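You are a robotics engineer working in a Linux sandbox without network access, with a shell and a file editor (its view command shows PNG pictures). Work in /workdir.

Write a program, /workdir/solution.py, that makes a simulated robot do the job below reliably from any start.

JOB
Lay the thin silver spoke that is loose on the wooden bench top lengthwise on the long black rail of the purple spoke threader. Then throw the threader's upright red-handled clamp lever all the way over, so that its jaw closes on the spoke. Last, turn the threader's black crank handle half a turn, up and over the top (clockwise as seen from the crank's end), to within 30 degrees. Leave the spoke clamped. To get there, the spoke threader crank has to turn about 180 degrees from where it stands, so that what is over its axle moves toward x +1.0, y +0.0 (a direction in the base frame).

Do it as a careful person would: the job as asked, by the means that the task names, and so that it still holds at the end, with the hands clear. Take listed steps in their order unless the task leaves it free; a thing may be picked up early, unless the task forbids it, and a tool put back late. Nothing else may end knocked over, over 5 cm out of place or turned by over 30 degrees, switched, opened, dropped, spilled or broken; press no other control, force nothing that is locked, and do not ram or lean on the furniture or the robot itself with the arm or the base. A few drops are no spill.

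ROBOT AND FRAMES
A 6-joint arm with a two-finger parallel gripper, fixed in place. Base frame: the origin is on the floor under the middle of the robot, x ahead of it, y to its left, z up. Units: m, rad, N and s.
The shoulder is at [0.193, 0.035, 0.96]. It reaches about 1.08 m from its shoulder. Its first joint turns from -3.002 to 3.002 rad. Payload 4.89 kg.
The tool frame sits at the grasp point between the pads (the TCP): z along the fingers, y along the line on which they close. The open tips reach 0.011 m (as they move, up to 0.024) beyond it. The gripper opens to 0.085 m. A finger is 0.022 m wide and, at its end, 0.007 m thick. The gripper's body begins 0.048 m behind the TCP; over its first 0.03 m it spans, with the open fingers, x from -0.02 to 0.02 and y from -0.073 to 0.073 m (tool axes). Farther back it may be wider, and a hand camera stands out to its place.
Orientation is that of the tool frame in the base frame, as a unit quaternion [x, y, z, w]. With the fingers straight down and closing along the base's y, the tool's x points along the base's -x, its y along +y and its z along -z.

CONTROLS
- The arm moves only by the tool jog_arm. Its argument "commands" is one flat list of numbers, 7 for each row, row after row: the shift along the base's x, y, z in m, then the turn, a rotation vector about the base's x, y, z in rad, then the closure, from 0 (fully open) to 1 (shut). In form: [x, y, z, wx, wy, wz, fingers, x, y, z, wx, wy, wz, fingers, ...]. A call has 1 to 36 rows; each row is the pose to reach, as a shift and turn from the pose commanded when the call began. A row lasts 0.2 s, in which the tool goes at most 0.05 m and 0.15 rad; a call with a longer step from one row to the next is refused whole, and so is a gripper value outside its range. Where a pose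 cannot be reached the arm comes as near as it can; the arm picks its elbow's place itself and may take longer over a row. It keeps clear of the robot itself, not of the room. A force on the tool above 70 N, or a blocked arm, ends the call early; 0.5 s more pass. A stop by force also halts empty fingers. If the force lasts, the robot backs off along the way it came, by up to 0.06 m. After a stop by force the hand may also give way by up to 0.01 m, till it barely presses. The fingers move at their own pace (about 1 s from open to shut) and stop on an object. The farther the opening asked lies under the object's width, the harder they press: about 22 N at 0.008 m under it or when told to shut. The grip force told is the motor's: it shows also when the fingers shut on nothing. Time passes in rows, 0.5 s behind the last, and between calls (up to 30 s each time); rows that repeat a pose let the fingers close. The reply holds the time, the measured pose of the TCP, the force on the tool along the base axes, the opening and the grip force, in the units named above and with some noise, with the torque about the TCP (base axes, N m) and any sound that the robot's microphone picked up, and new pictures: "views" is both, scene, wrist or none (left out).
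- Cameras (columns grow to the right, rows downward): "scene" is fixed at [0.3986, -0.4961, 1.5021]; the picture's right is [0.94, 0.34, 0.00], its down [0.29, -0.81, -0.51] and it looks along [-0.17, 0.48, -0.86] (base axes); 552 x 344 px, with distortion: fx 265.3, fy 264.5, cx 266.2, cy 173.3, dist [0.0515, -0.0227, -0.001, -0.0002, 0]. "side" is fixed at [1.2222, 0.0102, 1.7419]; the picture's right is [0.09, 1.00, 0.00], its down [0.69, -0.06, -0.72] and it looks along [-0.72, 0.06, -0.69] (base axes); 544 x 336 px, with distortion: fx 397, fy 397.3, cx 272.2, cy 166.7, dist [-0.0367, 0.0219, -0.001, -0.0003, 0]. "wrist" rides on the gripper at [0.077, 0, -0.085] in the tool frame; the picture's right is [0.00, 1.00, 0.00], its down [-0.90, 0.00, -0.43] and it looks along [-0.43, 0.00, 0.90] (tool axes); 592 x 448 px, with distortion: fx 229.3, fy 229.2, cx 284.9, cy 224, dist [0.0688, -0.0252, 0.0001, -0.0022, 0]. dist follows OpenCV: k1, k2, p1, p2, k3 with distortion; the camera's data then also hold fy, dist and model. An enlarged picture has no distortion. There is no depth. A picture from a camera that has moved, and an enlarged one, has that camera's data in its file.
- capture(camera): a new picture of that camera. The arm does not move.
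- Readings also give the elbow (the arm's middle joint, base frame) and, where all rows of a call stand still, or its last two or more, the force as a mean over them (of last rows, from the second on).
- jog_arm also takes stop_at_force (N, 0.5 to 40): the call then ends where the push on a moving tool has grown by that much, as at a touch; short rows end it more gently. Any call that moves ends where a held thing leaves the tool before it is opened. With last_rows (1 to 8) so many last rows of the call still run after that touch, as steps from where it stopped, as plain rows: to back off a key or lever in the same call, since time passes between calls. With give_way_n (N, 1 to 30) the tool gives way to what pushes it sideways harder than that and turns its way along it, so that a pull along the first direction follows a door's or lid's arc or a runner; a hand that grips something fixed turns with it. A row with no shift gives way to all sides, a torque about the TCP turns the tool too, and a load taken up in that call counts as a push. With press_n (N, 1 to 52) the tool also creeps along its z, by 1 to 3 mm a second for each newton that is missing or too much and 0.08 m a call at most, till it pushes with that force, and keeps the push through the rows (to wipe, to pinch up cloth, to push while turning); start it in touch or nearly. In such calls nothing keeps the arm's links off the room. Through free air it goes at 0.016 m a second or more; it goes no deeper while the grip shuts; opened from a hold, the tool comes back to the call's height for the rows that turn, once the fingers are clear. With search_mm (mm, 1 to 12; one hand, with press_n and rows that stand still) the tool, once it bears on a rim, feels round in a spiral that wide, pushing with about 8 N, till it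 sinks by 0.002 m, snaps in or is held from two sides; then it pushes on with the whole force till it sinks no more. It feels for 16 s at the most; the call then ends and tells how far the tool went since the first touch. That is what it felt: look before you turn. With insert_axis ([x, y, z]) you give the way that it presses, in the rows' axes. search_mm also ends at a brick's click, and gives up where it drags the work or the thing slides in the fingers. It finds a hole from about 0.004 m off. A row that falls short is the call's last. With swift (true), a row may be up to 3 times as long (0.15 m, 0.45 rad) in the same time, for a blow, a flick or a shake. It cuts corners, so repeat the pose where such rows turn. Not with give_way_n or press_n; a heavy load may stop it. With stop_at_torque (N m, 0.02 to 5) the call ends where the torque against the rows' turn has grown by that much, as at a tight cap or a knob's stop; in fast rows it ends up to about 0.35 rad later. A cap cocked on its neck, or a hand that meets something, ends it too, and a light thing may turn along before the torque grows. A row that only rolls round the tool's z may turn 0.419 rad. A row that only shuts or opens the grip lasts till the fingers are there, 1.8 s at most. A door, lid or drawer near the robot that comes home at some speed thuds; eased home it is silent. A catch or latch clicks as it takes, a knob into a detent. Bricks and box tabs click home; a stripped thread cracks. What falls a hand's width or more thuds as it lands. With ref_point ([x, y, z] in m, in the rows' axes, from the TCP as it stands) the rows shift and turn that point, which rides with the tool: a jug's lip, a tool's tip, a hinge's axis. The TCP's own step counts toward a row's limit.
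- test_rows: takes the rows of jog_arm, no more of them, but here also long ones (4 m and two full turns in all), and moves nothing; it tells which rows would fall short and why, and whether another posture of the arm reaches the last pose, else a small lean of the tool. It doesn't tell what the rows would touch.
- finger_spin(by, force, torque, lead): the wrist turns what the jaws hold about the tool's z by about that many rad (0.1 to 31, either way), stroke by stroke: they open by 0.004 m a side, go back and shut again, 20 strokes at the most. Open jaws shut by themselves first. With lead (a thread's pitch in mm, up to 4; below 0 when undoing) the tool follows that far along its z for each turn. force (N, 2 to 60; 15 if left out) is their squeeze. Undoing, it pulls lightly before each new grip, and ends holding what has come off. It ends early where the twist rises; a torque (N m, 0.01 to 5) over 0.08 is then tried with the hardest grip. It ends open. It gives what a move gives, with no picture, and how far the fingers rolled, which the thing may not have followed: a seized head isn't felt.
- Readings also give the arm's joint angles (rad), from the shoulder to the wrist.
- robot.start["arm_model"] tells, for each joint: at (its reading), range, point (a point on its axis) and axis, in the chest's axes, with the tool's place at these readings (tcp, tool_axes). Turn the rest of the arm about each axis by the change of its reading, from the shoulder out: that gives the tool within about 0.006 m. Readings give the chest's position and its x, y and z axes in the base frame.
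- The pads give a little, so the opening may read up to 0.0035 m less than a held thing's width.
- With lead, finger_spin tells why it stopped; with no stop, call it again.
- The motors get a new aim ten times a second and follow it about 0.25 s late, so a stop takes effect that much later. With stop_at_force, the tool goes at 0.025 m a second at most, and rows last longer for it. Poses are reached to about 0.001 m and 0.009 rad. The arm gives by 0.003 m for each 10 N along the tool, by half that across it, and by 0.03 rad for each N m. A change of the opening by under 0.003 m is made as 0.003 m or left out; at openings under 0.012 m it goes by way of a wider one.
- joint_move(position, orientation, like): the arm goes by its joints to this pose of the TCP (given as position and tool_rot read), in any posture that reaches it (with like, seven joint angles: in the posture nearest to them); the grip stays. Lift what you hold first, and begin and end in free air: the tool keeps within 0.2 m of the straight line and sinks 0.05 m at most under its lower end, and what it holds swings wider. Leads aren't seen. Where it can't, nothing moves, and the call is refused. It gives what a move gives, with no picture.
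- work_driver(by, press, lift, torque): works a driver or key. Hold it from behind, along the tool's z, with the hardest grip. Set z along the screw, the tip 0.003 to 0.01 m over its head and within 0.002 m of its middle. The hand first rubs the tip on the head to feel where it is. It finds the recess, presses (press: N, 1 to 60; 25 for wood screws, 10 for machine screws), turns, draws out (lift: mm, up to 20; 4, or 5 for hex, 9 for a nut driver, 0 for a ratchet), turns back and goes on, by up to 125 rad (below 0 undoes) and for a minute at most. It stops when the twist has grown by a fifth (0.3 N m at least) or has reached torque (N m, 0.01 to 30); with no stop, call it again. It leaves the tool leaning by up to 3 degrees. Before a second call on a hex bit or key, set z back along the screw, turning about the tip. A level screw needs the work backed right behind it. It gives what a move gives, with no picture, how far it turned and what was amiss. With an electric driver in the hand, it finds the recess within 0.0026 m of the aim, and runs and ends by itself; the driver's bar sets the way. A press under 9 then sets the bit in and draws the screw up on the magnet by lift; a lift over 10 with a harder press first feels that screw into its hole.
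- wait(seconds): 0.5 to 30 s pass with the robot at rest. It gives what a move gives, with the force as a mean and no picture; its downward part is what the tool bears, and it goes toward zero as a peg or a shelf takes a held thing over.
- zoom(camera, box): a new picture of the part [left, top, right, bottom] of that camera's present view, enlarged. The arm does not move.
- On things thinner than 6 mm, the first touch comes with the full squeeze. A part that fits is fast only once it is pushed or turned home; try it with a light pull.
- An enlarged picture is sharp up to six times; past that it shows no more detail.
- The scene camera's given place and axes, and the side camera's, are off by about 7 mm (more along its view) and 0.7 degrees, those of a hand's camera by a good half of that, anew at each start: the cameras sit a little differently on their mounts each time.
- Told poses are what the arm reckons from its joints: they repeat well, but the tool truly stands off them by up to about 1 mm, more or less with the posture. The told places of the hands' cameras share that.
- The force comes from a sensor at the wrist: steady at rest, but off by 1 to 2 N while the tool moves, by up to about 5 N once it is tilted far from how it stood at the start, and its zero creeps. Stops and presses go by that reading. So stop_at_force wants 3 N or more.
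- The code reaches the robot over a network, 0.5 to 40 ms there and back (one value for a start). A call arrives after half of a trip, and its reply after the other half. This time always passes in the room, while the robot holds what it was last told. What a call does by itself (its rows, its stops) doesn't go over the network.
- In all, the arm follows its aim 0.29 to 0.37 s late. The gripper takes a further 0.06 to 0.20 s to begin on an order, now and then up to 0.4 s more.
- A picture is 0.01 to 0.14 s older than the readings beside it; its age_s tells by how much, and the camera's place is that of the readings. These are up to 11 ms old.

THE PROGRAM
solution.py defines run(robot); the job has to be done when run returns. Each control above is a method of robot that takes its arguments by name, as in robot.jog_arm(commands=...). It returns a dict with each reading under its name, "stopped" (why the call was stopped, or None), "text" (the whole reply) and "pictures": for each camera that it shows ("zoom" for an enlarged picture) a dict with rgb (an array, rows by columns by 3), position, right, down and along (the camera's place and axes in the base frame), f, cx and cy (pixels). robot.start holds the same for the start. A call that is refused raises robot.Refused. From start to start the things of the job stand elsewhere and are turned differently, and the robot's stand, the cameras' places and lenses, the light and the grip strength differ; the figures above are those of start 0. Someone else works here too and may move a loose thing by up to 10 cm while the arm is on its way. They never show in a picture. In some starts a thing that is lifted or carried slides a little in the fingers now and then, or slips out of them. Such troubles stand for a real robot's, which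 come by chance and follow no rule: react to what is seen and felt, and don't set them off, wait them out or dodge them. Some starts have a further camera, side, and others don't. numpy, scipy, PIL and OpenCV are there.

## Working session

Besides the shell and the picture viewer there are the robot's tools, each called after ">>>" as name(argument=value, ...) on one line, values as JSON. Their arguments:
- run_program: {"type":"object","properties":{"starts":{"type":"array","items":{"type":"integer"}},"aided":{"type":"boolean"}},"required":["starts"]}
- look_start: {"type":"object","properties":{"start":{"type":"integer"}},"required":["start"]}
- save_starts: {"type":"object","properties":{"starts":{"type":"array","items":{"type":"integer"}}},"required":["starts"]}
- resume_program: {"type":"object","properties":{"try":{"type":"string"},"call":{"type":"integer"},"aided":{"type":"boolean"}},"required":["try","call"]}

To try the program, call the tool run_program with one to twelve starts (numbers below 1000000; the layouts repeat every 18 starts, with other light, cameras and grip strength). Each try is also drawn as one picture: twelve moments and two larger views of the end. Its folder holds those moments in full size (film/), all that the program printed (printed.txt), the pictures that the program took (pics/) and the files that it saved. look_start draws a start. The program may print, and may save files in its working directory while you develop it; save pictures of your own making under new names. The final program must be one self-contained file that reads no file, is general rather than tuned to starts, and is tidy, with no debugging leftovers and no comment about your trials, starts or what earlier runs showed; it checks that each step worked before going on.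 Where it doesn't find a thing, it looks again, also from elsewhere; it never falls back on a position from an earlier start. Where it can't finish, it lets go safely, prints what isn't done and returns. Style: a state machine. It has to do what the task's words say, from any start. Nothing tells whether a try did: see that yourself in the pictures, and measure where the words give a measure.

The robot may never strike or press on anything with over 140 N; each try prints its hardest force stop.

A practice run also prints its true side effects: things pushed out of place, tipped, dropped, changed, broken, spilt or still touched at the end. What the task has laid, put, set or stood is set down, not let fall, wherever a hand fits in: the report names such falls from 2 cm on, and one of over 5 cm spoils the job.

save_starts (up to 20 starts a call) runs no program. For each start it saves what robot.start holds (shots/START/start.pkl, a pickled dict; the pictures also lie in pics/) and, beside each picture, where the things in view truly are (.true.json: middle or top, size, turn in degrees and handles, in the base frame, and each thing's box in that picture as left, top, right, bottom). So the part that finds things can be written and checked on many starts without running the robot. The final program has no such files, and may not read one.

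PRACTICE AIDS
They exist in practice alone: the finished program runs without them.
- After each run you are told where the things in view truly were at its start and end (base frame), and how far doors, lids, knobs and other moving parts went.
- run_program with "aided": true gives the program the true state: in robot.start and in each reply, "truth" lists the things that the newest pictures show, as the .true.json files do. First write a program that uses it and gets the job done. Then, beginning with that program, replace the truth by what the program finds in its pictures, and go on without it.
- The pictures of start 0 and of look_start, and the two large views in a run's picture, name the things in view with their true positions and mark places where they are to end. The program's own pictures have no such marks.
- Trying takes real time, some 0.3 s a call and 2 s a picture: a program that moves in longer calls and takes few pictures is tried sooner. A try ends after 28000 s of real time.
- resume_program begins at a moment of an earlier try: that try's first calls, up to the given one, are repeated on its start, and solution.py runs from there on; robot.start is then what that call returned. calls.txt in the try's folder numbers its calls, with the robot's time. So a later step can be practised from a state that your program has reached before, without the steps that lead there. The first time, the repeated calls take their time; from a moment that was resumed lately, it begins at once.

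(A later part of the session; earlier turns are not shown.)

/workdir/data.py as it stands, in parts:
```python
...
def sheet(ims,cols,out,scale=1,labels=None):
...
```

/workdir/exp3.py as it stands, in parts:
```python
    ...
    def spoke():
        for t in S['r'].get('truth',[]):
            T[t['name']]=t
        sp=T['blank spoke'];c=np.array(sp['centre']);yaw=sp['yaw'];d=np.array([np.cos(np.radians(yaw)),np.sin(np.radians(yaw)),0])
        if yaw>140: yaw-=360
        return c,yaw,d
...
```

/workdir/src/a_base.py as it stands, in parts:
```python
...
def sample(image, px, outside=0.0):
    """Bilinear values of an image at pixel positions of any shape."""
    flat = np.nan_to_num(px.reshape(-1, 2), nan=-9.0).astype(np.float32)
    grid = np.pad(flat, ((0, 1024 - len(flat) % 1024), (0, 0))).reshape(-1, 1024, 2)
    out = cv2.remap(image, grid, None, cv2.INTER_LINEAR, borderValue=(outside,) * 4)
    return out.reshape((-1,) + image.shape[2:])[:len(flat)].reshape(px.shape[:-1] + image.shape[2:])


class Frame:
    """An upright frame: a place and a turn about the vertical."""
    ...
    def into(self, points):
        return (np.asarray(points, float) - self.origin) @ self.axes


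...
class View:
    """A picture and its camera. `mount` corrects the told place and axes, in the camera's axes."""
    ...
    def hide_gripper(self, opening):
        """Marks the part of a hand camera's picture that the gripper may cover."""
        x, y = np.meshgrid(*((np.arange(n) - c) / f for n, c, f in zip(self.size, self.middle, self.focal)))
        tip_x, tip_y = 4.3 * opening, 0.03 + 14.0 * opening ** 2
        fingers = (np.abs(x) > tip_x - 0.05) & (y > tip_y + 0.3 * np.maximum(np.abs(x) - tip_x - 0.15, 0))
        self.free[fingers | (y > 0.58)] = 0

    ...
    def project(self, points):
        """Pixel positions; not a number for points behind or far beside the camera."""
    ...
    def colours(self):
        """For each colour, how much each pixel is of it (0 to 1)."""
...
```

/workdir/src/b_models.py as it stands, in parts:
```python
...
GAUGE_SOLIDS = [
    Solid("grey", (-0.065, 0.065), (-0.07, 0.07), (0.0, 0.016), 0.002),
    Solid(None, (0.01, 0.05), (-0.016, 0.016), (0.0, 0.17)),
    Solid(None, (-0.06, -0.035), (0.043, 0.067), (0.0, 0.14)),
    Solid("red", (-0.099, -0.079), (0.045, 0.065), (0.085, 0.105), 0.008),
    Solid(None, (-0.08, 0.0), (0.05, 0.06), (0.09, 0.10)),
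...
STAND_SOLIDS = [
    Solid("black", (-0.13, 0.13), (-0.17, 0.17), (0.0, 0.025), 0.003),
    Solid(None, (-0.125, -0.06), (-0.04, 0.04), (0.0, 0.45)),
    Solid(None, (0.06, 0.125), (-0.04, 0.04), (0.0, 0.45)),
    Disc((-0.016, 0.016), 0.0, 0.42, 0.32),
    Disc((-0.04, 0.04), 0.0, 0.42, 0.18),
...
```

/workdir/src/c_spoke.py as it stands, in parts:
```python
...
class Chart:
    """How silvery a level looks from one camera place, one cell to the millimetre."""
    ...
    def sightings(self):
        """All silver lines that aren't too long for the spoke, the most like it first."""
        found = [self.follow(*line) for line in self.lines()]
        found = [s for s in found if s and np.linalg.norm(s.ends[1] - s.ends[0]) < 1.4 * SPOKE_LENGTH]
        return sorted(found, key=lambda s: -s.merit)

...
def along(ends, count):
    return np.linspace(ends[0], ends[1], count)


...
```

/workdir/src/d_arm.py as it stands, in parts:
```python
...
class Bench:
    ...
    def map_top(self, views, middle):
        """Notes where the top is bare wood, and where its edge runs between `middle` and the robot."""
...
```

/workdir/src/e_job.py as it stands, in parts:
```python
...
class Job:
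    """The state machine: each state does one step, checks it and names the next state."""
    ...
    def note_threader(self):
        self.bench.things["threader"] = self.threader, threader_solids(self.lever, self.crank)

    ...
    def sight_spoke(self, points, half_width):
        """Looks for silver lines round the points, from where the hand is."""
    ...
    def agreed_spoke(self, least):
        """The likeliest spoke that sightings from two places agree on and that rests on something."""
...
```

```bash
cd /workdir && cat src/e_job.py tail.py build.sh
```

```text
# --- The job --------------------------------------------------------------------------------------

class State(Enum):
    FIND_THREADER = "find_threader"
    MEASURE_THREADER = "measure_threader"
    SURVEY = "survey"
    FIND_SPOKE = "find_spoke"
    PICK = "pick"
    CARRY = "carry"
    LAY = "lay"
    THROW_LEVER = "throw_lever"
    TURN_CRANK = "turn_crank"
    FINAL_CHECK = "final_check"
    DONE = "done"


STEPS = ("laying the spoke on the rail", "closing the clamp on the spoke", "turning the crank half a turn")
SEEN_HOLDS = (0.045, 0.098)     # distances from the TCP at which the hand's camera sees the held spoke's end
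BEST_HOLD = 0.08
RAIL_HOVER = 0.032              # of the spoke over the rail, so that it passes over the jaw
LEVER_HOME = np.radians(54)     # from here on the lever is past its dead point and all the way over
CRANK_TOLERANCE = np.radians(10)
CRANK_OPENING = 0.05
CRANK_STANDOFF = 0.08


class Job:
    """The state machine: each state does one step, checks it and names the next state."""

    def __init__(self, robot):
        self.robot = robot
        self.arm = Arm(robot)
        self.bench = Bench(self.arm)
        self.visits = Counter()
        self.steps_done = 0
        self.threader = None
        self.room_views = []        # from the fixed cameras
        self.wide_views = []        # from the hand
        self.sightings = []         # of the spoke since it last moved, one list for each camera place
        self.eyes = []              # those camera places
        self.spoke = None           # its ends, head first, as last seen or expected
        self.hold = None            # from the TCP to the held spoke's end on the camera's side
        self.head_held = False
        self.turned_round = False
        self.lever = self.crank = self.crank_start = 0.0

    def run(self):
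        state = State.FIND_THREADER
        try:
            while state is not State.DONE:
                self.visits[state] += 1
                limit = 15 if state in (State.FIND_SPOKE, State.PICK, State.CARRY, State.LAY) else 4
                if self.visits[state] > limit:
                    raise Halt(f"{limit} tries at the step {state.value} weren't enough")
                state = getattr(self, state.value)()
            print("Done: the spoke is clamped on the rail and the crank has made its half turn.")
        except (Halt, self.robot.Refused) as trouble:
            print(f"Stopped, as {trouble}. Not done: {'; '.join(STEPS[self.steps_done:])}.")
            self.let_go()

    # The states

    def find_threader(self):
        """Finds the threader roughly, looking round with the hand where the first pictures don't show it."""
        pictures = self.robot.start["pictures"]
        if self.arm.opening < FULL_OPENING - 0.005:
            self.arm.grip(FULL_OPENING)
        self.room_views = [View(pictures[name]) for name in ("scene", "side") if name in pictures]
        self.wide_views += self.arm.look()
        azimuths = list(np.radians([-30, -65, 5, 40, 75]))
        while True:
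            if self.visits[State.FIND_THREADER] == 1 or len(azimuths) < 2:
                frame, score = locate(THREADER_MARKS, self.room_views + self.wide_views, self.bench.level)
                if score > (0.58 if azimuths else 0.5):
                    self.threader = frame
                    self.note_threader()
                    return State.MEASURE_THREADER
            if not azimuths:
                raise Halt("the threader is nowhere to be seen")
            if self.bench.travel(self.bench.lookout(azimuths.pop(0), radius=0.4)):
                self.wide_views += self.arm.look()
                self.room_views[0] = View(self.robot.capture(camera="scene")["pictures"]["scene"])

    def measure_threader(self):
        """Fits the threader's shape to close views, which also tells how the camera sits on its mount."""
        middle = self.threader.out(patch((-0.04, 0.04), (-0.2, 0.06), 0.06, (2, 2)))
        looks = [self.arm.look(middle) for pose in self.threader_lookouts() if self.bench.travel(pose)]
        self.wide_views += [look[0] for look in looks]
        views = sum(looks, [])
        if len(looks) < 2:
            return State.FIND_THREADER
        frame, mount, share = fit(threader_solids(), self.threader, views, calibrate=True)
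        if share < 0.35:
            return State.FIND_THREADER
        self.threader, self.arm.mount = frame, mount
        self.note_threader()
        self.bench.set_level(frame.origin[2])
        self.read_handles(views)
        self.crank_start = self.crank
        if self.lever > np.radians(20):
            raise Halt("the clamp isn't open")
        return State.SURVEY

    def survey(self):
        """Looks along the bench for the spoke and for the tall things that the hand has to avoid."""
        outward = self.threader.origin - self.arm.shoulder
        onward = np.sign(np.cross(outward, self.threader.axes[:, 1])[2])
        rounds = ((0, 32, 64), (96, 48, 16, -16, -48), (-32, 8, 40, 80), (72, 24))
        self.forget_sightings()
        for angle in rounds[self.visits[State.SURVEY] - 1]:
            pose = self.bench.lookout(bearing(outward) + onward * np.radians(angle))
            if self.bench.travel(pose):
                ahead = Frame(np.r_[pose[:2], self.bench.level + SPOKE_MIDDLE], pose[3])
                self.sight_spoke(ahead.out(patch((-0.1, 0.25), (-0.25, 0.25), 0.0, (2, 2))), 0.5)
        for view in self.wide_views:
            view.set_mount(self.arm.mount)
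        for name, marks, solids, least in (("gauge", GAUGE_MARKS, GAUGE_SOLIDS, 0.52),
                                           ("stand", STAND_MARKS, STAND_SOLIDS, 0.45)):
            frame, score = locate(marks, self.room_views + self.wide_views, self.bench.level)
            if score > least and np.linalg.norm(frame.origin - self.threader.origin) > 0.2:
                self.bench.things[name] = fit(solids, frame, self.wide_views)[0], solids
        self.bench.map_top(self.wide_views, self.threader.origin)
        self.spoke = None
        return State.FIND_SPOKE

    def find_spoke(self):
        if not self.locate_spoke():
            print("The spoke doesn't show where it was expected; looking over the whole bench.")
            return State.SURVEY
        if not self.lies_on_rail():
            return State.PICK
        self.steps_done = 1
        return State.THROW_LEVER

    def pick(self):
        """Pinches the spoke with the finger tips, after a last look from just above it."""
        grasp = self.choose_grasp()
        self.forget_sightings()
        if grasp is None:
            raise Halt("there is no room for the fingers at the spoke")
        pose, opening, hold, head_held = grasp
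        self.arm.grip(opening)
        if not (self.bench.travel(raised(pose, 0.16)) and self.arm.follow(raised(pose, 0.026))):
            return State.FIND_SPOKE
        sighting, view = self.sight_between_fingers(pose[2] - TIP_REACH + SPOKE_MIDDLE)
        end = pose[:3] - hold * heading(pose[3])
        if sighting is None or hold < SEEN_HOLDS[1] and (
                not sighting.closed[0] or np.linalg.norm((sighting.ends[0] - end)[:2]) > 0.02):
            print("The spoke isn't where it was seen; looking again.")
            return State.FIND_SPOKE
        step = (pose[:3] - sighting.ends[0]) @ sighting.run
        pose[:2] = (sighting.ends[0] + sighting.run * step)[:2]
        pose[3] += wrap(bearing(sighting.run) - pose[3])
        self.arm.follow(raised(pose, 0.01 + 0.008))
        touch = self.arm.touch_down(0.03)
        flat = np.abs(self.spoke[:, 2] - self.bench.level - SPOKE_MIDDLE).max() < 0.002
        if touch and flat and abs(touch - pose[2]) < 0.014:
            self.arm.mount[:3] += view.told_axes[2] * (touch - TIP_REACH - self.bench.level)
            self.bench.set_level(touch - TIP_REACH)
        self.arm.grip(0.0)
        if not self.holding():
            print("The fingers shut on nothing; looking again.")
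            self.arm.grip(opening)
            self.arm.follow(raised(self.arm.pose, 0.05))
            return State.FIND_SPOKE
        self.hold, self.head_held = (step if sighting.closed[0] else hold), head_held
        return State.CARRY

    def carry(self):
        """Carries the spoke low over the bench to the rail's open side; lays it down there if the hold is poor."""
        over_rail = self.spoke[:, 2].min() > self.bench.level + RAIL_TOP - 0.005
        if not self.carry_through(raised(self.arm.pose, CARRY_HEIGHT)):
            return self.lose_spoke()
        suits = self.measure_hold() and (self.head_held or self.turned_round or over_rail)
        height = RAIL_TOP + RAIL_HOVER if suits and over_rail else CARRY_HEIGHT
        way = None
        for flipped in (True, False) if not suits and not self.head_held else (False,):
            goal = self.rail_pose(0.0 if suits and over_rail else -0.11, height, 0.0, flipped)
            if way is None and self.bench.clearance(goal, 0.0, self.hold) > 0.004:
                way = self.bench.way(self.arm.pose, goal, 0.0, self.hold)
        if way is None:
            raise Halt("there is no clear way to carry the spoke")
        if not self.carry_through(*way):
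            return self.lose_spoke()
        if suits:
            return State.LAY
        print("This hold doesn't suit the rail; laying the spoke down to take it anew.")
        self.turned_round = True
        self.set_down(0.03)
        return State.FIND_SPOKE

    def lay(self):
        """Lifts the spoke over the rail, sets it between the die and the end stop, and lowers it."""
        aside = self.threader.into(self.arm.pose[:3])[0]
        hover = RAIL_TOP + RAIL_HOVER
        if not self.carry_through(self.rail_pose(0.7 * aside, hover, 0.015), self.rail_pose(0.0, hover, 0.015)):
            return self.lose_spoke()
        if not self.measure_hold():
            if not self.carry_through(self.rail_pose(-0.11, hover, 0.015), self.rail_pose(-0.11, CARRY_HEIGHT, 0.015)):
                return self.lose_spoke()
            print("The spoke has slid in the fingers; laying it down to take it anew.")
            self.set_down(0.03)
            return State.FIND_SPOKE
        if not self.carry_through(self.rail_pose(0.0, RAIL_TOP + 0.02), self.rail_pose(0.0, RAIL_TOP + 0.008)):
            return self.lose_spoke()
        self.set_down(0.01)
        return State.FIND_SPOKE

    def throw_lever(self):
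        """Pushes the lever over along its arc with the shut fingers."""
        self.arm.grip(0.0)
        end = LEVER_THROW + np.radians(3 * self.visits[State.THROW_LEVER])
        poses = self.lever_poses(np.linspace(self.lever - np.radians(12), end, 16))
        if not self.bench.travel(raised(poses[0], 0.06)):
            raise Halt("the hand cannot get to the lever")
        if self.arm.follow(poses[0], stop_at_force=6):
            self.arm.follow(*poses[1:], stop_at_force=40)
        back = self.arm.pose + np.r_[self.threader.axes @ [-0.01, 0.0, 0.03], 0.0, 0.0, 0.0]
        self.arm.follow(back, raised(back, 0.06))
        self.look_at_handles()
        if self.lever < LEVER_HOME:
            print(f"The lever stands at {np.degrees(self.lever):.0f} degrees; pushing it again.")
            return State.THROW_LEVER
        if not self.clamped():
            raise Halt("the jaw hasn't closed on the spoke")
        self.steps_done = 2
        return State.TURN_CRANK

    def turn_crank(self):
        """Turns the crank in strokes, in each of which the hand turns with the handle that it grips."""
        target = self.crank_start + np.pi
        self.arm.grip(CRANK_OPENING)
        while self.crank != target and self.crank_stroke(target):
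            pass
        self.look_at_handles()
        if abs(self.crank - target) > CRANK_TOLERANCE:
            print(f"The crank has turned {np.degrees(self.crank - self.crank_start):.0f} degrees; turning on.")
            return State.TURN_CRANK
        return State.FINAL_CHECK

    def final_check(self):
        if self.lever < LEVER_HOME or not self.clamped():
            self.steps_done = 1
            raise Halt("the spoke is no longer clamped")
        self.steps_done = 3
        return State.DONE

    # The threader

    def note_threader(self):
        self.bench.things["threader"] = self.threader, threader_solids(self.lever, self.crank)

    def threader_lookouts(self):
        return [pose_at(self.threader.out(place), self.threader.yaw + swing) for place, swing in (
            ((0.0, -0.13, 0.24), -np.pi / 2), ((0.03, -0.08, 0.3), 0.0), ((0.0, -0.1, 0.24), np.pi / 2))]

    def read_handles(self, views):
        """Takes the lever's and the crank's angle from the views; tells whether both show."""
        lever, red = handle_angle(lever_handle, np.radians(np.arange(-10, 76.0)), self.threader, views)
        crank, black = handle_angle(crank_handle, np.radians(np.arange(-60, 260.0, 2)), self.threader, views)
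        if red > 0.3:
            self.lever = lever
        if black > 0.3:
            self.crank = crank
        self.note_threader()
        return min(red, black) > 0.3

    def look_at_handles(self):
        self.arm.follow(raised(self.arm.pose, max(self.bench.level + 0.22 - self.arm.pose[2], 0.0)))
        self.arm.grip(FULL_OPENING)
        handles = self.threader.out(np.array([LEVER_PIVOT + [0.04, 0.0, 0.04], CRANK_AXLE]))
        poses = sorted(self.arm.unwound(self.threader_lookouts()), key=lambda pose: abs(pose[3] - self.arm.pose[3]))
        looks = []
        for pose in poses:
            if self.bench.travel(pose):
                looks.append(self.arm.look(handles))
                if len(looks) > 1 and self.read_handles(sum(looks, [])):
                    return
        raise Halt("the lever and the crank don't show")

    def lever_poses(self, angles):
        """Poses at which the side of the shut finger tips lies against the lever's handle."""
        places = [LEVER_PIVOT + turn([0, 1, 0], a) @ [-LEVER_RADIUS, 0.0, 0.062] + [-0.007, 0.0, TIP_REACH]
                  for a in angles]
        for swing in (-np.pi / 2, np.pi / 2):
            poses = self.arm.unwound([pose_at(self.threader.out(p), self.threader.yaw + swing) for p in places])
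            if self.arm.posture(poses)[2].min() > 0:
                return poses
        raise Halt("the lever is out of reach")

    def crank_pose(self, angle, lean, side, back=0.005):
        """The pose that grips the crank's handle from `lean` off the vertical, or stands `back` from it."""
        place = CRANK_AXLE + turn([0, 1, 0], angle) @ [-CRANK_RADIUS, 0, 0] + turn([0, 1, 0], lean) @ UP * back
        return self.arm.unwound(pose_at(self.threader.out(place), self.threader.yaw + side * np.pi / 2, 0.0, side * lean))

    def plan_stroke(self, target):
        """End angle, first lean and camera side of a stroke toward the target that is in easy reach and clear."""
        self.bench.things["threader"] = self.threader, threader_body(self.lever)
        plans = []
        for count, middle, side in itertools.product(range(1, 10), np.radians(np.arange(-45, 46, 5)), (1, -1)):
            sweep = (target - self.crank) / count
            if abs(sweep) < np.radians(66) and abs(middle) + abs(sweep) / 2 < np.radians(58):
                plans.append((abs(middle) - 2 * abs(sweep) - side, count, sweep, middle - sweep / 2, side))
        for _, count, sweep, lean, side in sorted(plans):
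            poses = np.array([self.crank_pose(self.crank + a, lean + a, side, back)
                              for a in (0.0, sweep) for back in (0.005, CRANK_STANDOFF)])
            wrists, _, margin = self.arm.posture(poses)
            if (margin.min() > 0.012 and np.ptp(poses[:, 3]) < 0.1 and wrists[..., 2].min() > self.bench.level + 0.1
                    and self.bench.clearance(poses, CRANK_OPENING).min() > 0.006):
                self.note_threader()
                return target if count == 1 else self.crank + sweep, lean, side
        raise Halt("the crank is out of reach")

    def crank_stroke(self, target):
        """Grips the handle, turns it part of the way and lets go; tells whether it stayed in the grip."""
        def gripped():
            return abs(self.arm.opening - 2 * HANDLE_RADIUS) < 0.006

        end, lean, side = self.plan_stroke(target)
        arc = [self.crank_pose(a, lean + a - self.crank, side) for a in np.linspace(self.crank, end, 13)]
        if not (self.bench.travel(self.crank_pose(self.crank, lean, side, CRANK_STANDOFF))
                and self.arm.follow(self.crank_pose(self.crank, lean, side, 0.04))):
            raise Halt("the hand cannot get to the crank")
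        turned = False
        if self.arm.follow(arc[0], stop_at_force=8):
            self.arm.grip(0.0)
            turned = gripped() and self.arm.follow(*arc[1:], pace=0.6) and gripped()
            self.arm.grip(CRANK_OPENING)
        if turned:
            self.crank = end
            self.note_threader()
        pose = self.arm.pose
        self.arm.follow(pose - np.r_[(CRANK_STANDOFF - 0.005) * tool_axes(pose)[:, 2], 0.0, 0.0, 0.0])
        return turned

    # Seeing the spoke

    def forget_sightings(self):
        self.sightings, self.eyes = [], []

    def sight_spoke(self, points, half_width):
        """Looks for silver lines round the points, from where the hand is."""
        views = self.arm.look(points)
        sightings = Chart(views, points.mean(0), half_width).sightings()[:4]
        for s in sightings:
            s.closed &= self.bench.in_sight(s.eye, s.ends + np.outer([-0.008, 0.008], s.run))
        self.wide_views.append(views[0])
        self.eyes.append(views[0].position)
        self.sightings.append(sightings)

    def agreed_spoke(self, least):
        """The likeliest spoke that sightings from two places agree on and that rests on something."""
        pairs = [(a, b) for one, other in itertools.combinations(self.sightings, 2) for a in one for b in other
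                 if a.merit + b.merit > least and min(a.merit, b.merit) > 0.25 and abs(a.run @ b.run) > 0.97]
        for a, b in sorted(pairs, key=lambda pair: -pair[0].merit - pair[1].merit)[:8]:
            ends = triangulate(a, b, self.bench.level)
            if ends is not None:
                lowest = ends[:, 2].min() - self.bench.level
                propped = self.bench.gap(along(ends, 30)).min() < 0.012
                if -0.008 < lowest < (RAIL_TOP + 0.025 if propped else 0.012):
                    return ends
        return None

    def locate_spoke(self):
        """Looks from one place after another till the spoke's place is sure; tells whether it is."""
        for looks in range(6):
            ends = self.agreed_spoke(1.5 if len(self.eyes) < 3 else 0.9)
            if ends is not None:
                self.spoke = ends
                return True
            leads = [s for sightings in self.sightings for s in sightings if s.merit > 0.4]
            lead = max(leads, key=lambda s: s.merit).ends if leads else self.spoke
            if lead is None or looks == 5:
                return False
            if self.arm.pose[2] < self.bench.level + 0.12:
                self.rise()
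            pose = self.bench.best_lookout(along(lead, 9), self.eyes)
            if self.bench.travel(pose):
                if self.arm.closure:
                    self.arm.grip(FULL_OPENING)
                margin = 0.04 if leads else 0.1
                self.sight_spoke((lead[:, None] + patch((-margin, margin), (-margin, margin), 0.0, (2, 2))).reshape(-1, 3), 0.4)
            else:
                self.eyes.append(pose[:3] + tool_axes(pose) @ CAMERA_PLACE)

    def sight_between_fingers(self, height):
        """The silver line that runs toward the gap between the fingers, from the camera's side; and the view."""
        pose, views = self.arm.pose, self.arm.look()
        run = heading(pose[3])
        for s in Chart(views, np.r_[pose[:2], height], 0.16).sightings():
            s = s.toward(run)
            if s.run @ run > 0.99 and abs(np.cross(s.run, pose[:3] - s.ends[0])[2]) < 0.012:
                return s, views[0]
        return None, views[0]

    def lies_on_rail(self):
        ends = self.threader.into(self.spoke)
        x, y, z = ends.T
        return (RAIL_SIDES[0] < x.min() and x.max() < RAIL_SIDES[1] + 0.003
                and RAIL_ROOM[0] - 0.004 < y.min() and y.max() < RAIL_ROOM[1] + 0.002
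                and np.abs(z - RAIL_TOP - SPOKE_MIDDLE).max() < 0.008)

    def clamped(self):
        """Whether the spoke lies on the rail, pushed over to the fence."""
        self.forget_sightings()
        return (self.locate_spoke() and self.lies_on_rail()
                and self.threader.into(self.spoke.mean(0))[0] > RAIL_SIDES[1] - 0.008)

    # Handling the spoke

    def choose_grasp(self):
        """Pose, opening, distance from the end on the camera's side, and whether that end is the head."""
        best, least = None, np.inf
        for head_held, ends in ((True, self.spoke), (False, self.spoke[::-1])):
            run = unit(ends[1] - ends[0])
            holds = np.arange(0.02, SPOKE_LENGTH - 0.015, 0.005)
            poses = self.arm.unwound([pose_at(ends[0] + run * hold + UP * (TIP_REACH - SPOKE_MIDDLE), bearing(run))
                                      for hold in holds])
            _, roll, _ = self.arm.posture(poses)
            poses[:, 3] += roll - np.clip(roll, 0.02 - Arm.ROLL, Arm.ROLL - 0.02)
            shafts = np.array([raised(poses, z) for z in np.linspace(0.004, 0.16, 14)])
            unseen = (holds < SEEN_HOLDS[0] + 0.004) | (holds > SEEN_HOLDS[1] - 0.007)
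            costs = (10 * np.abs(holds - BEST_HOLD) + 2.5 * unseen + 1.5 * (not head_held and not self.turned_round)
                     + 5 * ramp(self.bench.bare(poses), 0.6, 0.2))
            for extra, opening in enumerate((0.03, 0.02, 0.012)):
                clear = self.bench.clearance(shafts, opening).min(0)
                total = np.where(clear > 0.001, costs + extra + 8 * ramp(clear, 0.03, 0.0) ** 2, np.inf)
                if total.min() < least:
                    least, best = total.min(), (poses[total.argmin()], opening, holds[total.argmin()], head_held)
        return best

    def holding(self):
        return self.arm.closure == 1 and 0.0012 < self.arm.opening < 0.007

    def measure_hold(self):
        """Looks how far the held spoke's near end is from the TCP; tells whether that end shows."""
        pose = self.arm.pose
        sighting, _ = self.sight_between_fingers(pose[2] - TIP_REACH + SPOKE_MIDDLE)
        if sighting is None or not sighting.closed[0]:
            return False
        self.hold = float((pose[:3] - sighting.ends[0]) @ sighting.run)
        return self.hold > SEEN_HOLDS[0] - 0.015

    def rail_pose(self, aside, height, shift=0.0, flipped=False):
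        """The pose that holds the spoke parallel to the rail, with its middle level with the rail's but for `shift`."""
        way = -1 if flipped else 1
        place = [aside, np.mean(RAIL_ROOM) + shift + way * (SPOKE_LENGTH / 2 - self.hold), height + TIP_REACH]
        return self.arm.unwound(pose_at(self.threader.out(place), self.threader.yaw - way * np.pi / 2))

    def carry_through(self, *poses):
        """Moves with the spoke; tells whether it is still held."""
        arrived = self.arm.follow(*poses, pace=0.8)
        if self.holding() and not arrived:
            raise Halt("the arm was held up while it carried the spoke")
        return self.holding()

    def expect_spoke_at_hand(self, height):
        pose = self.arm.pose
        self.spoke = np.r_[pose[:2], height] + np.outer([-self.hold, SPOKE_LENGTH - self.hold], heading(pose[3]))
        self.hold = None

    def lose_spoke(self):
        print("The spoke has slipped out of the fingers; looking for it.")
        self.expect_spoke_at_hand(self.bench.level + SPOKE_MIDDLE)
        return State.FIND_SPOKE

    def set_down(self, opening):
        """Lowers the spoke till it rests, lets go and lifts the hand off it."""
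        self.arm.touch_down(self.arm.pose[2] - TIP_REACH - self.bench.level + 0.005)
        self.arm.grip(opening)
        self.expect_spoke_at_hand(self.arm.pose[2] - TIP_REACH + SPOKE_MIDDLE)
        self.arm.follow(raised(self.arm.pose, 0.05))

    def rise(self):
        """Lifts the empty hand straight up, as far as there is room."""
        poses = np.array([raised(self.arm.pose, z) for z in np.arange(0.01, 0.15, 0.01)])
        free = np.minimum.accumulate(self.bench.clearance(poses, self.arm.opening)) > 0.003
        if free.any():
            self.arm.follow(poses[free][-1])

    def let_go(self):
        """Puts down what the fingers hold and takes the hand clear."""
        try:
            if self.hold is not None and self.holding():
                self.set_down(0.01)
            self.rise()
        except self.robot.Refused as refusal:
            print(f"The hand stays where it is: {refusal}")


def run(robot):
    Job(robot).run()


# ---- dev tail
import pickle, time as _time, traceback
np.set_printoptions(precision=4, suppress=True, linewidth=170)
class _Spy:
    def __init__(s, robot):
        s._r = robot; s.start = robot.start; s.Refused = robot.Refused; s.log = [('start', {}, robot.start)]; s.truth = {}
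        s.note(robot.start)
    def note(s, r):
        for t in r.get('truth') or []: s.truth[t['name']] = t
    def __getattr__(s, n):
        f = getattr(s._r, n)
        def call(**kw):
            r = f(**kw); s.log.append((n, kw, r)); s.note(r)
            if n == 'jog_arm':
                odd = [l for l in r['text'].split('\n') if 'out of reach' in l]
                if odd or (r['stopped'] and kw.get('stop_at_force') != 4): print('  !', len(s.log) - 1, str(r['stopped'])[:90], odd[:1], r['position'])
            return r
        return call
def run(robot):
    spy = _Spy(robot); job = Job(spy); lines = []
    for st in State:
        if st is State.DONE: continue
        def wrapd(f, name):
            def g():
                t = _time.process_time(); n = f()
                F = job.threader
                sp = None if job.spoke is None else np.round(F.into(job.spoke) * 1000).astype(int).tolist()
                spy.log.append(('state', dict(name=name, next=n.value, thr=F and (F.origin.copy(), F.yaw), mount=job.arm.mount.copy(), spoke=job.spoke, hold=job.hold,
                    things={k: (v[0].origin.copy(), v[0].yaw) for k, v in job.bench.things.items()}, bare=job.bench.bare_map, lever=job.lever, crank=job.crank), {}))
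                lines.append(f"{name} t={job.arm.reply['time']:.0f} cpu={_time.process_time()-t:.1f} lvl={job.bench.level:.4f} sp={sp} hold={job.hold} L={np.degrees(job.lever):.1f} C={np.degrees(job.crank):.1f} {list(job.bench.things)}")
                return n
            return g
        setattr(job, st.value, wrapd(getattr(job, st.value), st.value))
    try: job.run()
    except Exception: traceback.print_exc(); print(traceback.format_exc()[-600:])
    open('states.txt', 'w').write('\n'.join(lines) + '\n')
    pickle.dump(spy.log, open('log.pkl', 'wb'))
cd /workdir; if [ "$1" = final ]; then cat src/*.py > solution.py; else cat src/*.py tail.py > solution.py; fi; python -c "import solution"
```

```bash
cd /workdir && cat dev.py data.py t10.py; ls runs runs/010_start5 runs/010_start7; cat runs/010_start5/states.txt runs/010_start7/states.txt
```

```text
import glob,pickle,time,sys
for f in sorted(glob.glob('/workdir/src/*.py')): exec(compile(open(f).read(),f,'exec'))
from data import *
np.set_printoptions(precision=4,suppress=True,linewidth=160)
def wv(p,mount=None):
    v=View(p,mount);v.hide_gripper(p['rep']['gripper_width']);return v
def true_frame(D):
    t=D['truth']['spoke threader rail'];return Frame([*t['top'][:2],0.9],np.radians(t['yaw']+90))
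def err(F,T): return np.round(np.r_[T.into(F.origin)*1000,np.degrees(wrap(F.yaw-T.yaw))],1)
import pickle,glob,numpy as np,re
def runs():
    out={}
    for p in sorted(glob.glob('runs/00[78]_start*/log.pkl')):
        out[int(re.search(r'start(\d+)',p).group(1))]=p
    return out
def get(s):
    log=pickle.load(open(runs()[s],'rb'))
    D={};last=None;k=0
    for tag,r in log:
        if tag=='zoom': D[f'{last}z{k}']=dict(r['pictures']['zoom'],rep=D[last]['rep']);k+=1
        elif tag=='start':
            for c,v in r['pictures'].items(): D[c]=dict(v,rep=r)
            D['truth']={t['name']:t for t in r['truth']}
        elif r.get('pictures'):
            D[tag]=dict(r['pictures']['wrist'],rep=r);last=tag;k=0
    return D
def sheet(ims,cols,out,scale=1,labels=None):
    import cv2
    ims=[cv2.resize(np.ascontiguousarray(i if i.ndim==3 else np.dstack([i]*3)),None,fx=scale,fy=scale,interpolation=cv2.INTER_AREA) for i in ims]
    if labels:
        for i,l in zip(ims,labels): cv2.putText(i,str(l),(4,14),0,0.45,(0,255,0),1)
    H=max(i.shape[0] for i in ims);W=max(i.shape[1] for i in ims)
    ims=[np.pad(i,((0,H-i.shape[0]),(0,W-i.shape[1]),(0,0))) for i in ims]
    while len(ims)%cols: ims.append(np.zeros((H,W,3),np.uint8))
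    cv2.imwrite(out,np.vstack([np.hstack(ims[i:i+cols]) for i in range(0,len(ims),cols)])[:,:,::-1])
from dev import *
class R: pass
FR=pickle.load(open('frames.pkl','rb'))
for s in runs():
    D=get(s);fr,m=FR[s];r=R();r.start=D['scene']['rep'];j=Job(r);j.arm.mount=m
    e=[]
    for k in('A','B','C','S0','S64'):
        j.arm.reply=D[k]['rep'];w,roll,mg=j.arm.posture(j.arm.pose);e.append(roll-j.arm.reply['joint angles'][-1])
    j.threader=Frame(*fr[0]);j.note_threader();j.bench.set_level(fr[0][0][2])
    j.bench.things['gauge']=Frame(*fr[1]),GAUGE_SOLIDS;j.bench.things['stand']=Frame(*fr[2]),STAND_SOLIDS
    j.bench.map_top([wv(D[k],m) for k in('A','B','C','S0','S32','S64')],j.threader.origin)
    cv=[wv(D[k],m) for k in('A','B','C','Az0','Bz0','Cz0')]
    hl=handle_angle(lever_handle,np.radians(np.arange(-10,76.)),j.threader,cv);hc=handle_angle(crank_handle,np.radians(np.arange(-60,260.,2)),j.threader,cv)
    for k in('S0','S32','S64'):
        vs=[wv(D[q],m) for q in D if q.startswith(k)];j.arm.look=lambda p:vs
        j.sight_spoke(vs[0].on_level(vs[0].middle-[0,60],fr[0][0][2]+0.002),0.5)
    t=time.time();j.spoke=j.agreed_spoke(0.9);t1=time.time()
    sp=D['truth']['blank spoke'];c=np.array(sp['centre']);d=heading(np.radians(sp['yaw']));E=c+np.outer([-.1415,.1415],d);E[:,2]+=j.bench.level-.9
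    g=j.choose_grasp();t2=time.time();j.hold=g[2]
    goal=j.rail_pose(-0.11,CARRY_HEIGHT);st=raised(g[0],CARRY_HEIGHT);way=j.bench.way(st,goal,0.0,j.hold);t3=time.time()
    K=[st]+way;P=np.concatenate([np.linspace(a,b,50) for a,b in zip(K,K[1:])])
    print(s,f'J6err {np.abs(e).max():.3f} L {np.degrees(hl[0]):.1f} {hl[1]:.2f} C {np.degrees(hc[0]):.1f} {hc[1]:.2f}',np.round((j.spoke-E)*1000).astype(int).ravel(),
      f'edge {j.bench.inside(j.threader.origin):.3f} {np.degrees(wrap(bearing(j.bench.inward)-j.threader.yaw)):.0f}',f'open {g[1]} hold {g[2]:.3f} {g[3]} clr {j.bench.clearance(P,0.,j.hold).min():.3f} zmax {P[:,2].max():.3f} dyaw {np.degrees(goal[3]-st[3]):.0f} t {t1-t:.1f} {t2-t1:.1f} {t3-t2:.1f}',flush=True)
    im=cv2.resize(np.uint8(np.dstack([j.bench.bare_map*200]*3)),None,fx=4,fy=4)
    for i,p in enumerate(P[::6]):
        a=p[:3]-j.hold*heading(p[3]);b=a+.283*heading(p[3]);q=lambda x:tuple(np.int32((x[:2]/.01+150.5)*4).tolist())
        cv2.line(im,q(a),q(b),(255,10*i,0),1);cv2.circle(im,q(p),2,(0,0,255),-1)
    ims=globals().setdefault('IMS',[]);ims.append(im[300:1000,620:1020])
sheet(IMS,5,'v/a.png',0.8,list(runs()))
runs:
002_start0
003_start3
004_start3
005_start5
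005_start9
006_start15
006_start5
007_start18
007_start21
007_start22
007_start23
007_start24
007_start25
007_start26
007_start27
008_start28
008_start29
008_start30
008_start31
008_start32
008_start33
008_start35
009_start3
009_start9
010_start11
010_start12
010_start4
010_start5
010_start7
010_start8

runs/010_start5:
calls.txt
film
film.png
log.pkl
pics
printed.txt
solution.py
states.txt

runs/010_start7:
calls.txt
film
film.png
log.pkl
pics
printed.txt
solution.py
states.txt
find_threader t=0 cpu=0.3 lvl=0.9000 sp=None hold=None L=0.0 C=0.0 ['threader']
measure_threader t=13 cpu=3.3 lvl=0.8937 sp=None hold=None L=-0.1 C=2.1 ['threader']
survey t=27 cpu=2.8 lvl=0.8937 sp=None hold=None L=-0.1 C=2.1 ['threader', 'gauge', 'stand']
find_spoke t=27 cpu=0.1 lvl=0.8937 sp=[[-210, 670, 2], [13, 496, 2]] hold=None L=-0.1 C=2.1 ['threader', 'gauge', 'stand']
pick t=43 cpu=0.1 lvl=0.8998 sp=[[-210, 670, -4], [13, 496, -4]] hold=0.07674917675281519 L=-0.1 C=2.1 ['threader', 'gauge', 'stand']
carry t=52 cpu=0.9 lvl=0.8998 sp=[[-210, 670, -4], [13, 496, -4]] hold=0.07699931343907492 L=-0.1 C=2.1 ['threader', 'gauge', 'stand']
lay t=61 cpu=0.1 lvl=0.8998 sp=[[-1, 143, 64], [0, -140, 64]] hold=None L=-0.1 C=2.1 ['threader', 'gauge', 'stand']
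find_spoke t=75 cpu=1.6 lvl=0.8998 sp=[[0, 144, 61], [0, -139, 61]] hold=None L=-0.1 C=2.1 ['threader', 'gauge', 'stand']
throw_lever t=106 cpu=1.5 lvl=0.8998 sp=[[14, 144, 62], [15, -139, 61]] hold=None L=60.3 C=0.8 ['threader', 'gauge', 'stand']
turn_crank t=179 cpu=0.7 lvl=0.8998 sp=[[14, 144, 62], [15, -139, 61]] hold=None L=59.2 C=177.8 ['threader', 'gauge', 'stand']
find_threader t=0 cpu=0.3 lvl=0.9000 sp=None hold=None L=0.0 C=0.0 ['threader']
measure_threader t=14 cpu=3.1 lvl=0.9010 sp=None hold=None L=-0.2 C=0.8 ['threader']
survey t=28 cpu=3.3 lvl=0.9010 sp=None hold=None L=-0.2 C=0.8 ['threader', 'gauge', 'stand']
find_spoke t=28 cpu=0.1 lvl=0.9010 sp=[[63, 370, 3], [279, 554, 2]] hold=None L=-0.2 C=0.8 ['threader', 'gauge', 'stand']
pick t=44 cpu=0.1 lvl=0.8997 sp=[[63, 370, 4], [279, 554, 3]] hold=0.01715563874388131 L=-0.2 C=0.8 ['threader', 'gauge', 'stand']
carry t=45 cpu=0.0 lvl=0.8997 sp=[[66, 372, 2], [280, 557, 2]] hold=None L=-0.2 C=0.8 ['threader', 'gauge', 'stand']
find_spoke t=55 cpu=1.3 lvl=0.8997 sp=[[64, 371, 2], [278, 555, 2]] hold=None L=-0.2 C=0.8 ['threader', 'gauge', 'stand']
pick t=62 cpu=0.1 lvl=0.8997 sp=[[64, 371, 2], [278, 555, 2]] hold=None L=-0.2 C=0.8 ['threader', 'gauge', 'stand']
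find_spoke t=75 cpu=1.9 lvl=0.8997 sp=[[141, 379, 2], [355, 564, 2]] hold=None L=-0.2 C=0.8 ['threader', 'gauge', 'stand']
```

```bash
cd /workdir && cat > replay.py <<'EOF'
from dev import *
def load(run):
    return pickle.load(open(f'runs/{run}/log.pkl','rb'))
class Tape:
    """plays back the calls of a log"""
    Refused=RuntimeError
    def __init__(s,log,i):
        s.start=log[0][2]; s.log=log; s.i=i
    def __getattr__(s,n):
        def call(**kw):
            while s.log[s.i][0]=='state': s.i+=1
            name,k,r=s.log[s.i]; s.i+=1
            assert name==n,(name,n)
            return r
        return call
def job_at(log,idx):
    """job as after the idx-th state"""
    ks=[i for i,e in enumerate(log) if e[0]=='state'];i=ks[idx];st=log[i][1]
    j=Job(Tape(log,i+1));j.arm.mount=st['mount'].copy()
    j.threader=Frame(*st['thr']);j.lever,j.crank=st['lever'],st['crank'];j.note_threader()
    for k,sol in (('gauge',GAUGE_SOLIDS),('stand',STAND_SOLIDS)):
        if k in st['things']: j.bench.things[k]=Frame(*st['things'][k]),sol
    j.bench.level=st['thr'][0][2];j.spoke=st['spoke'];j.hold=st['hold']
    j.arm.reply=[e for e in log[:i] if e[0]!='state'][-1][2]
    sv=[k for k in ks if log[k][1]['name']=='survey']
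    if sv and sv[0]<=i:
        j.bench.map_top([wvr(e[2],j.arm.mount) for e in log[:sv[0]] if e[0]=='capture' and 'wrist' in e[2]['pictures']],j.threader.origin)
    return j,i
def wvr(r,mount):
    v=View(list(r['pictures'].values())[0],mount);v.hide_gripper(r['gripper_width']);return v
def looks(log,a,b=None):
    out=[]
    for e in log[a:b]:
        if e[0]=='capture': out.append([e[2]])
        elif e[0]=='zoom': out[-1].append(dict(e[2],gripper_width=out[-1][0]['gripper_width']))
    return out
EOF
cat > t13.py <<'EOF'
from replay import *
log=load('010_start5');j,i=job_at(log,-1)
print([e[0] for e in log[i:]])
for L in looks(log,i):
    vs=[wvr(r,j.arm.mount) for r in L];j.arm.look=lambda p:vs
    j.sight_spoke(along(j.spoke,3),0.4)
    print('eye',j.threader.into(j.eyes[-1]))
    for s in j.sightings[-1]: print('  ',np.round(j.threader.into(s.ends)*1000).ravel(),s.closed,s.hook,round(s.merit,2))
    e=j.agreed_spoke(1.5 if len(j.eyes)<3 else .9);print(None if e is None else j.threader.into(e)*1000)
sheet([np.uint8(wvr(r,None).rgb) for L in looks(log,i) for r in L],3,'v/a.png',0.7)
EOF
python t13.py
```

```text
Traceback (most recent call last):
  File "/workdir/t13.py", line 2, in <module>
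    log=load('010_start5');j,i=job_at(log,-1)
                               ~~~~~~^^^^^^^^
  File "/workdir/replay.py", line 27, in job_at
    j.bench.map_top([wvr(e[2],j.arm.mount) for e in log[:sv[0]] if e[0]=='capture' and 'wrist' in e[2]['pictures']],j.threader.origin)
                     ~~~^^^^^^^^^^^^^^^^^^
  File "/workdir/replay.py", line 30, in wvr
    v=View(list(r['pictures'].values())[0],mount);v.hide_gripper(r['gripper_width']);return v
                                                                 ~^^^^^^^^^^^^^^^^^
KeyError: 'gripper_width'
```

```bash
cd /workdir && python - <<'EOF'
import re
s=open('replay.py').read()
s=s.replace("""    return pickle.load(open(f'runs/{run}/log.pkl','rb'))""","""    log=pickle.load(open(f'runs/{run}/log.pkl','rb'));w=0.085
    for e in log:
        if e[0]!='state': w=e[2].setdefault('gripper_width',w)
    return log""").replace("j.arm.reply=[e for e in log[:i] if e[0]!='state'][-1][2]","j.arm.reply=[e for e in log[:i] if e[0] in('jog_arm','start')][-1][2]")
open('replay.py','w').write(s)
EOF
python t13.py
```

```text
['state', 'jog_arm', 'capture', 'zoom', 'zoom', 'zoom', 'zoom', 'jog_arm', 'capture', 'zoom', 'jog_arm', 'capture', 'zoom', 'jog_arm']
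eye [-0.0462  0.0078  0.4291]
   [  14. -137.   61.   14.   91.   61.] [ True False] [0.084  0.0841] 0.67
   [ -35. -181.   61.  -40.  -99.   61.] [False  True] [0.0548 0.4353] 0.18
   [  70. -327.   61.   71. -278.   61.] [ True False] [0.0772 0.0646] 0.18
   [123. -94.  61.  58. -83.  61.] [ True False] [0.2444 0.1512] 0.15
None
eye [-0.0581 -0.1764  0.4282]
   [131. -70.  61.  57. -78.  61.] [ True False] [0.3478 0.0709] 0.25
   [  14. -134.   61.   14.  -99.   61.] [ True False] [0.2    0.0875] 0.13
   [324.  24.  61. 298.  10.  61.] [False False] [0.3132 0.3926] 0.12
   [ 323. -111.   61.  297. -116.   61.] [False False] [0.0678 0.0456] 0.1
None
eye [-0.0369  0.2286  0.4288]
   [  14. -137.   61.   15.  146.   61.] [ True  True] [0.0467 0.0347] 0.4
   [ -35. -198.   61.  -36. -107.   61.] [ True  True] [0.079  0.4025] 0.25
   [ 35. 174.  61. -21. 174.  61.] [ True  True] [0.3416 0.1795] 0.16
   [316. -49.  61. 294. -32.  61.] [False False] [0.1115 0.3611] 0.11
[[  16.8117  142.8733   46.7243]
 [  14.6015 -139.8758   58.4321]]
```

View /workdir/v/a.png

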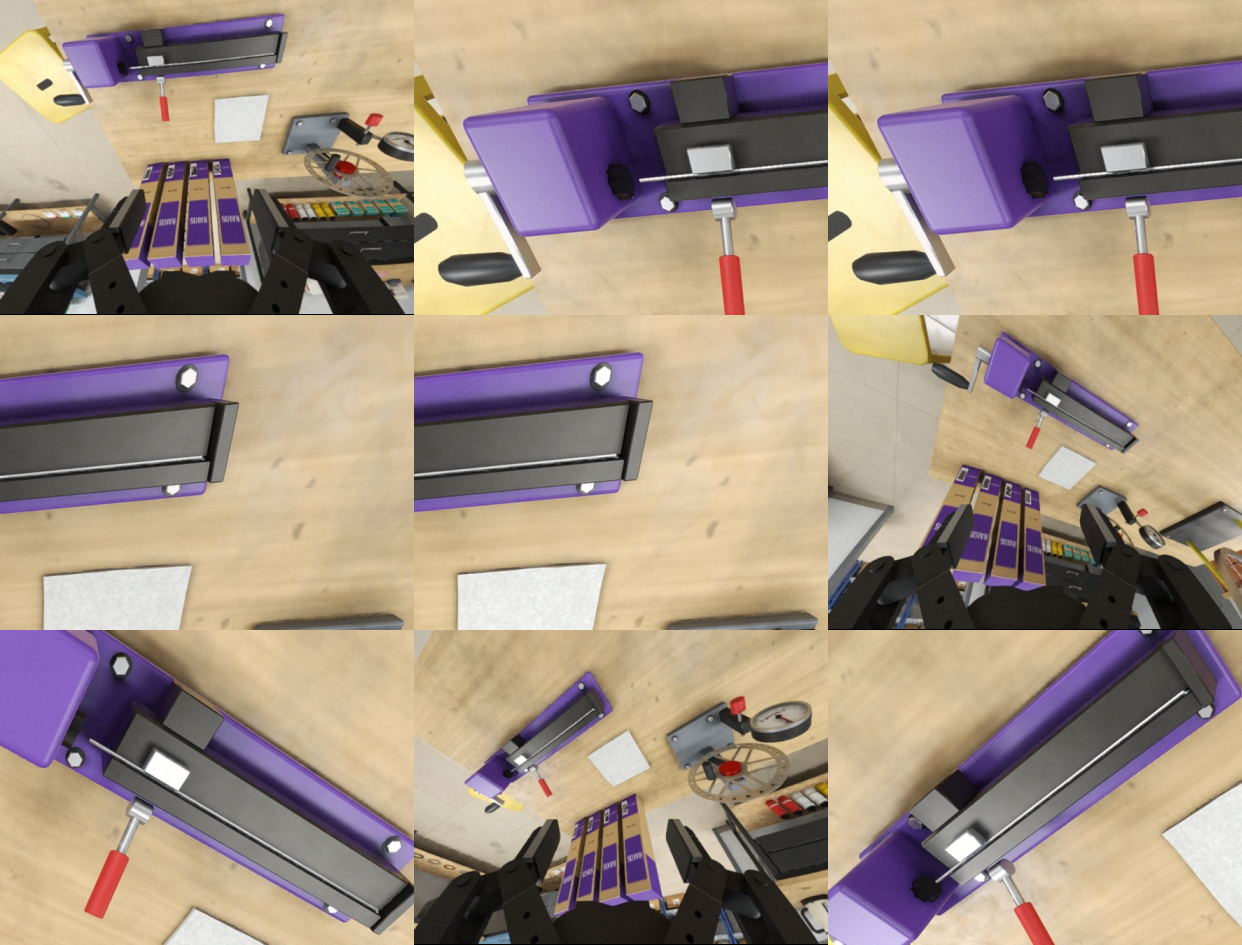

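```bash
cd /workdir && cat > t14.py <<'EOF'
from replay import *
log=load('010_start5');j,i=job_at(log,-1)
ims=[]
for L in looks(log,i):
    vs=[wvr(r,j.arm.mount) for r in L]
    c=Chart(vs,j.spoke.mean(0),0.2)
    ims+= [np.uint8(np.clip(c.silver*255,0,255)),np.uint8(c.usable*255)]
    for v in vs:
        r,g,b=np.moveaxis(v.rgb,-1,0);wood=(v.colours["wood"]>0.9)&(v.free>0)
        px=v.project(along(j.spoke,8));print(wood.sum(),np.median(r[wood]),np.median(b[wood]),v.focal, sample(v.rgb,px).round().ravel())
sheet(ims,2,'v/a.png',1.0)
EOF
python t14.py
```

```text
90362 209.0 144.0 [229.3 229.2] [164. 164. 163. 148. 149. 150. 143. 144. 144. 155. 157. 154. 144. 145. 142. 160. 161. 161. 125. 125. 124.  51.  38.  72.]
135267 211.0 148.0 [642.3 642.3] [  0.   0.   0.   0.   0.   0.   0.   0.   0.   0.   0.   0. 227. 226. 227. 243. 239. 239. 246. 243. 241.  35.  22.  64.]
134981 209.0 146.0 [642.3 642.3] [  0.   0.   0.   0.   0.   0.   0.   0.   0.   0.   0.   0. 235. 234. 234. 250. 248. 248. 247. 245. 243.  36.  23.  63.]
147688 209.0 148.0 [635.6 635.6] [207. 208. 206. 224. 226. 225. 208. 207. 205. 198. 198. 198.   0.   0.   0.   0.   0.   0.   0.   0.   0.   0.   0.   0.]
147171 220.0 156.0 [635.8 635.8] [232. 232. 231. 224. 225. 224. 214. 215. 215. 214. 217. 215.   0.   0.   0.   0.   0.   0.   0.   0.   0.   0.   0.   0.]
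98403 199.0 134.0 [229.3 229.2] [103. 104. 102. 121. 122. 122. 129. 129. 128. 129. 129. 128. 136. 139. 136. 120. 123. 121. 115. 117. 117.  46.  36.  68.]
137378 214.0 150.0 [701.3 701.3] [162. 162. 161. 185. 187. 185. 207. 205. 204. 213. 214. 214. 204. 204. 203. 200. 201. 200. 186. 187. 187.  47.  35.  75.]
105368 201.0 137.0 [229.3 229.2] [150. 150. 149. 155. 154. 152. 140. 138. 137. 165. 164. 162. 147. 147. 146. 109. 111. 112. 155. 155. 154.  48.  44.  54.]
118838 213.0 150.0 [706.9 706.9] [192. 191. 190. 250. 248. 246. 250. 248. 245. 251. 250. 250. 243. 240. 238. 228. 226. 226. 203. 202. 207.  31.  29.  32.]
```

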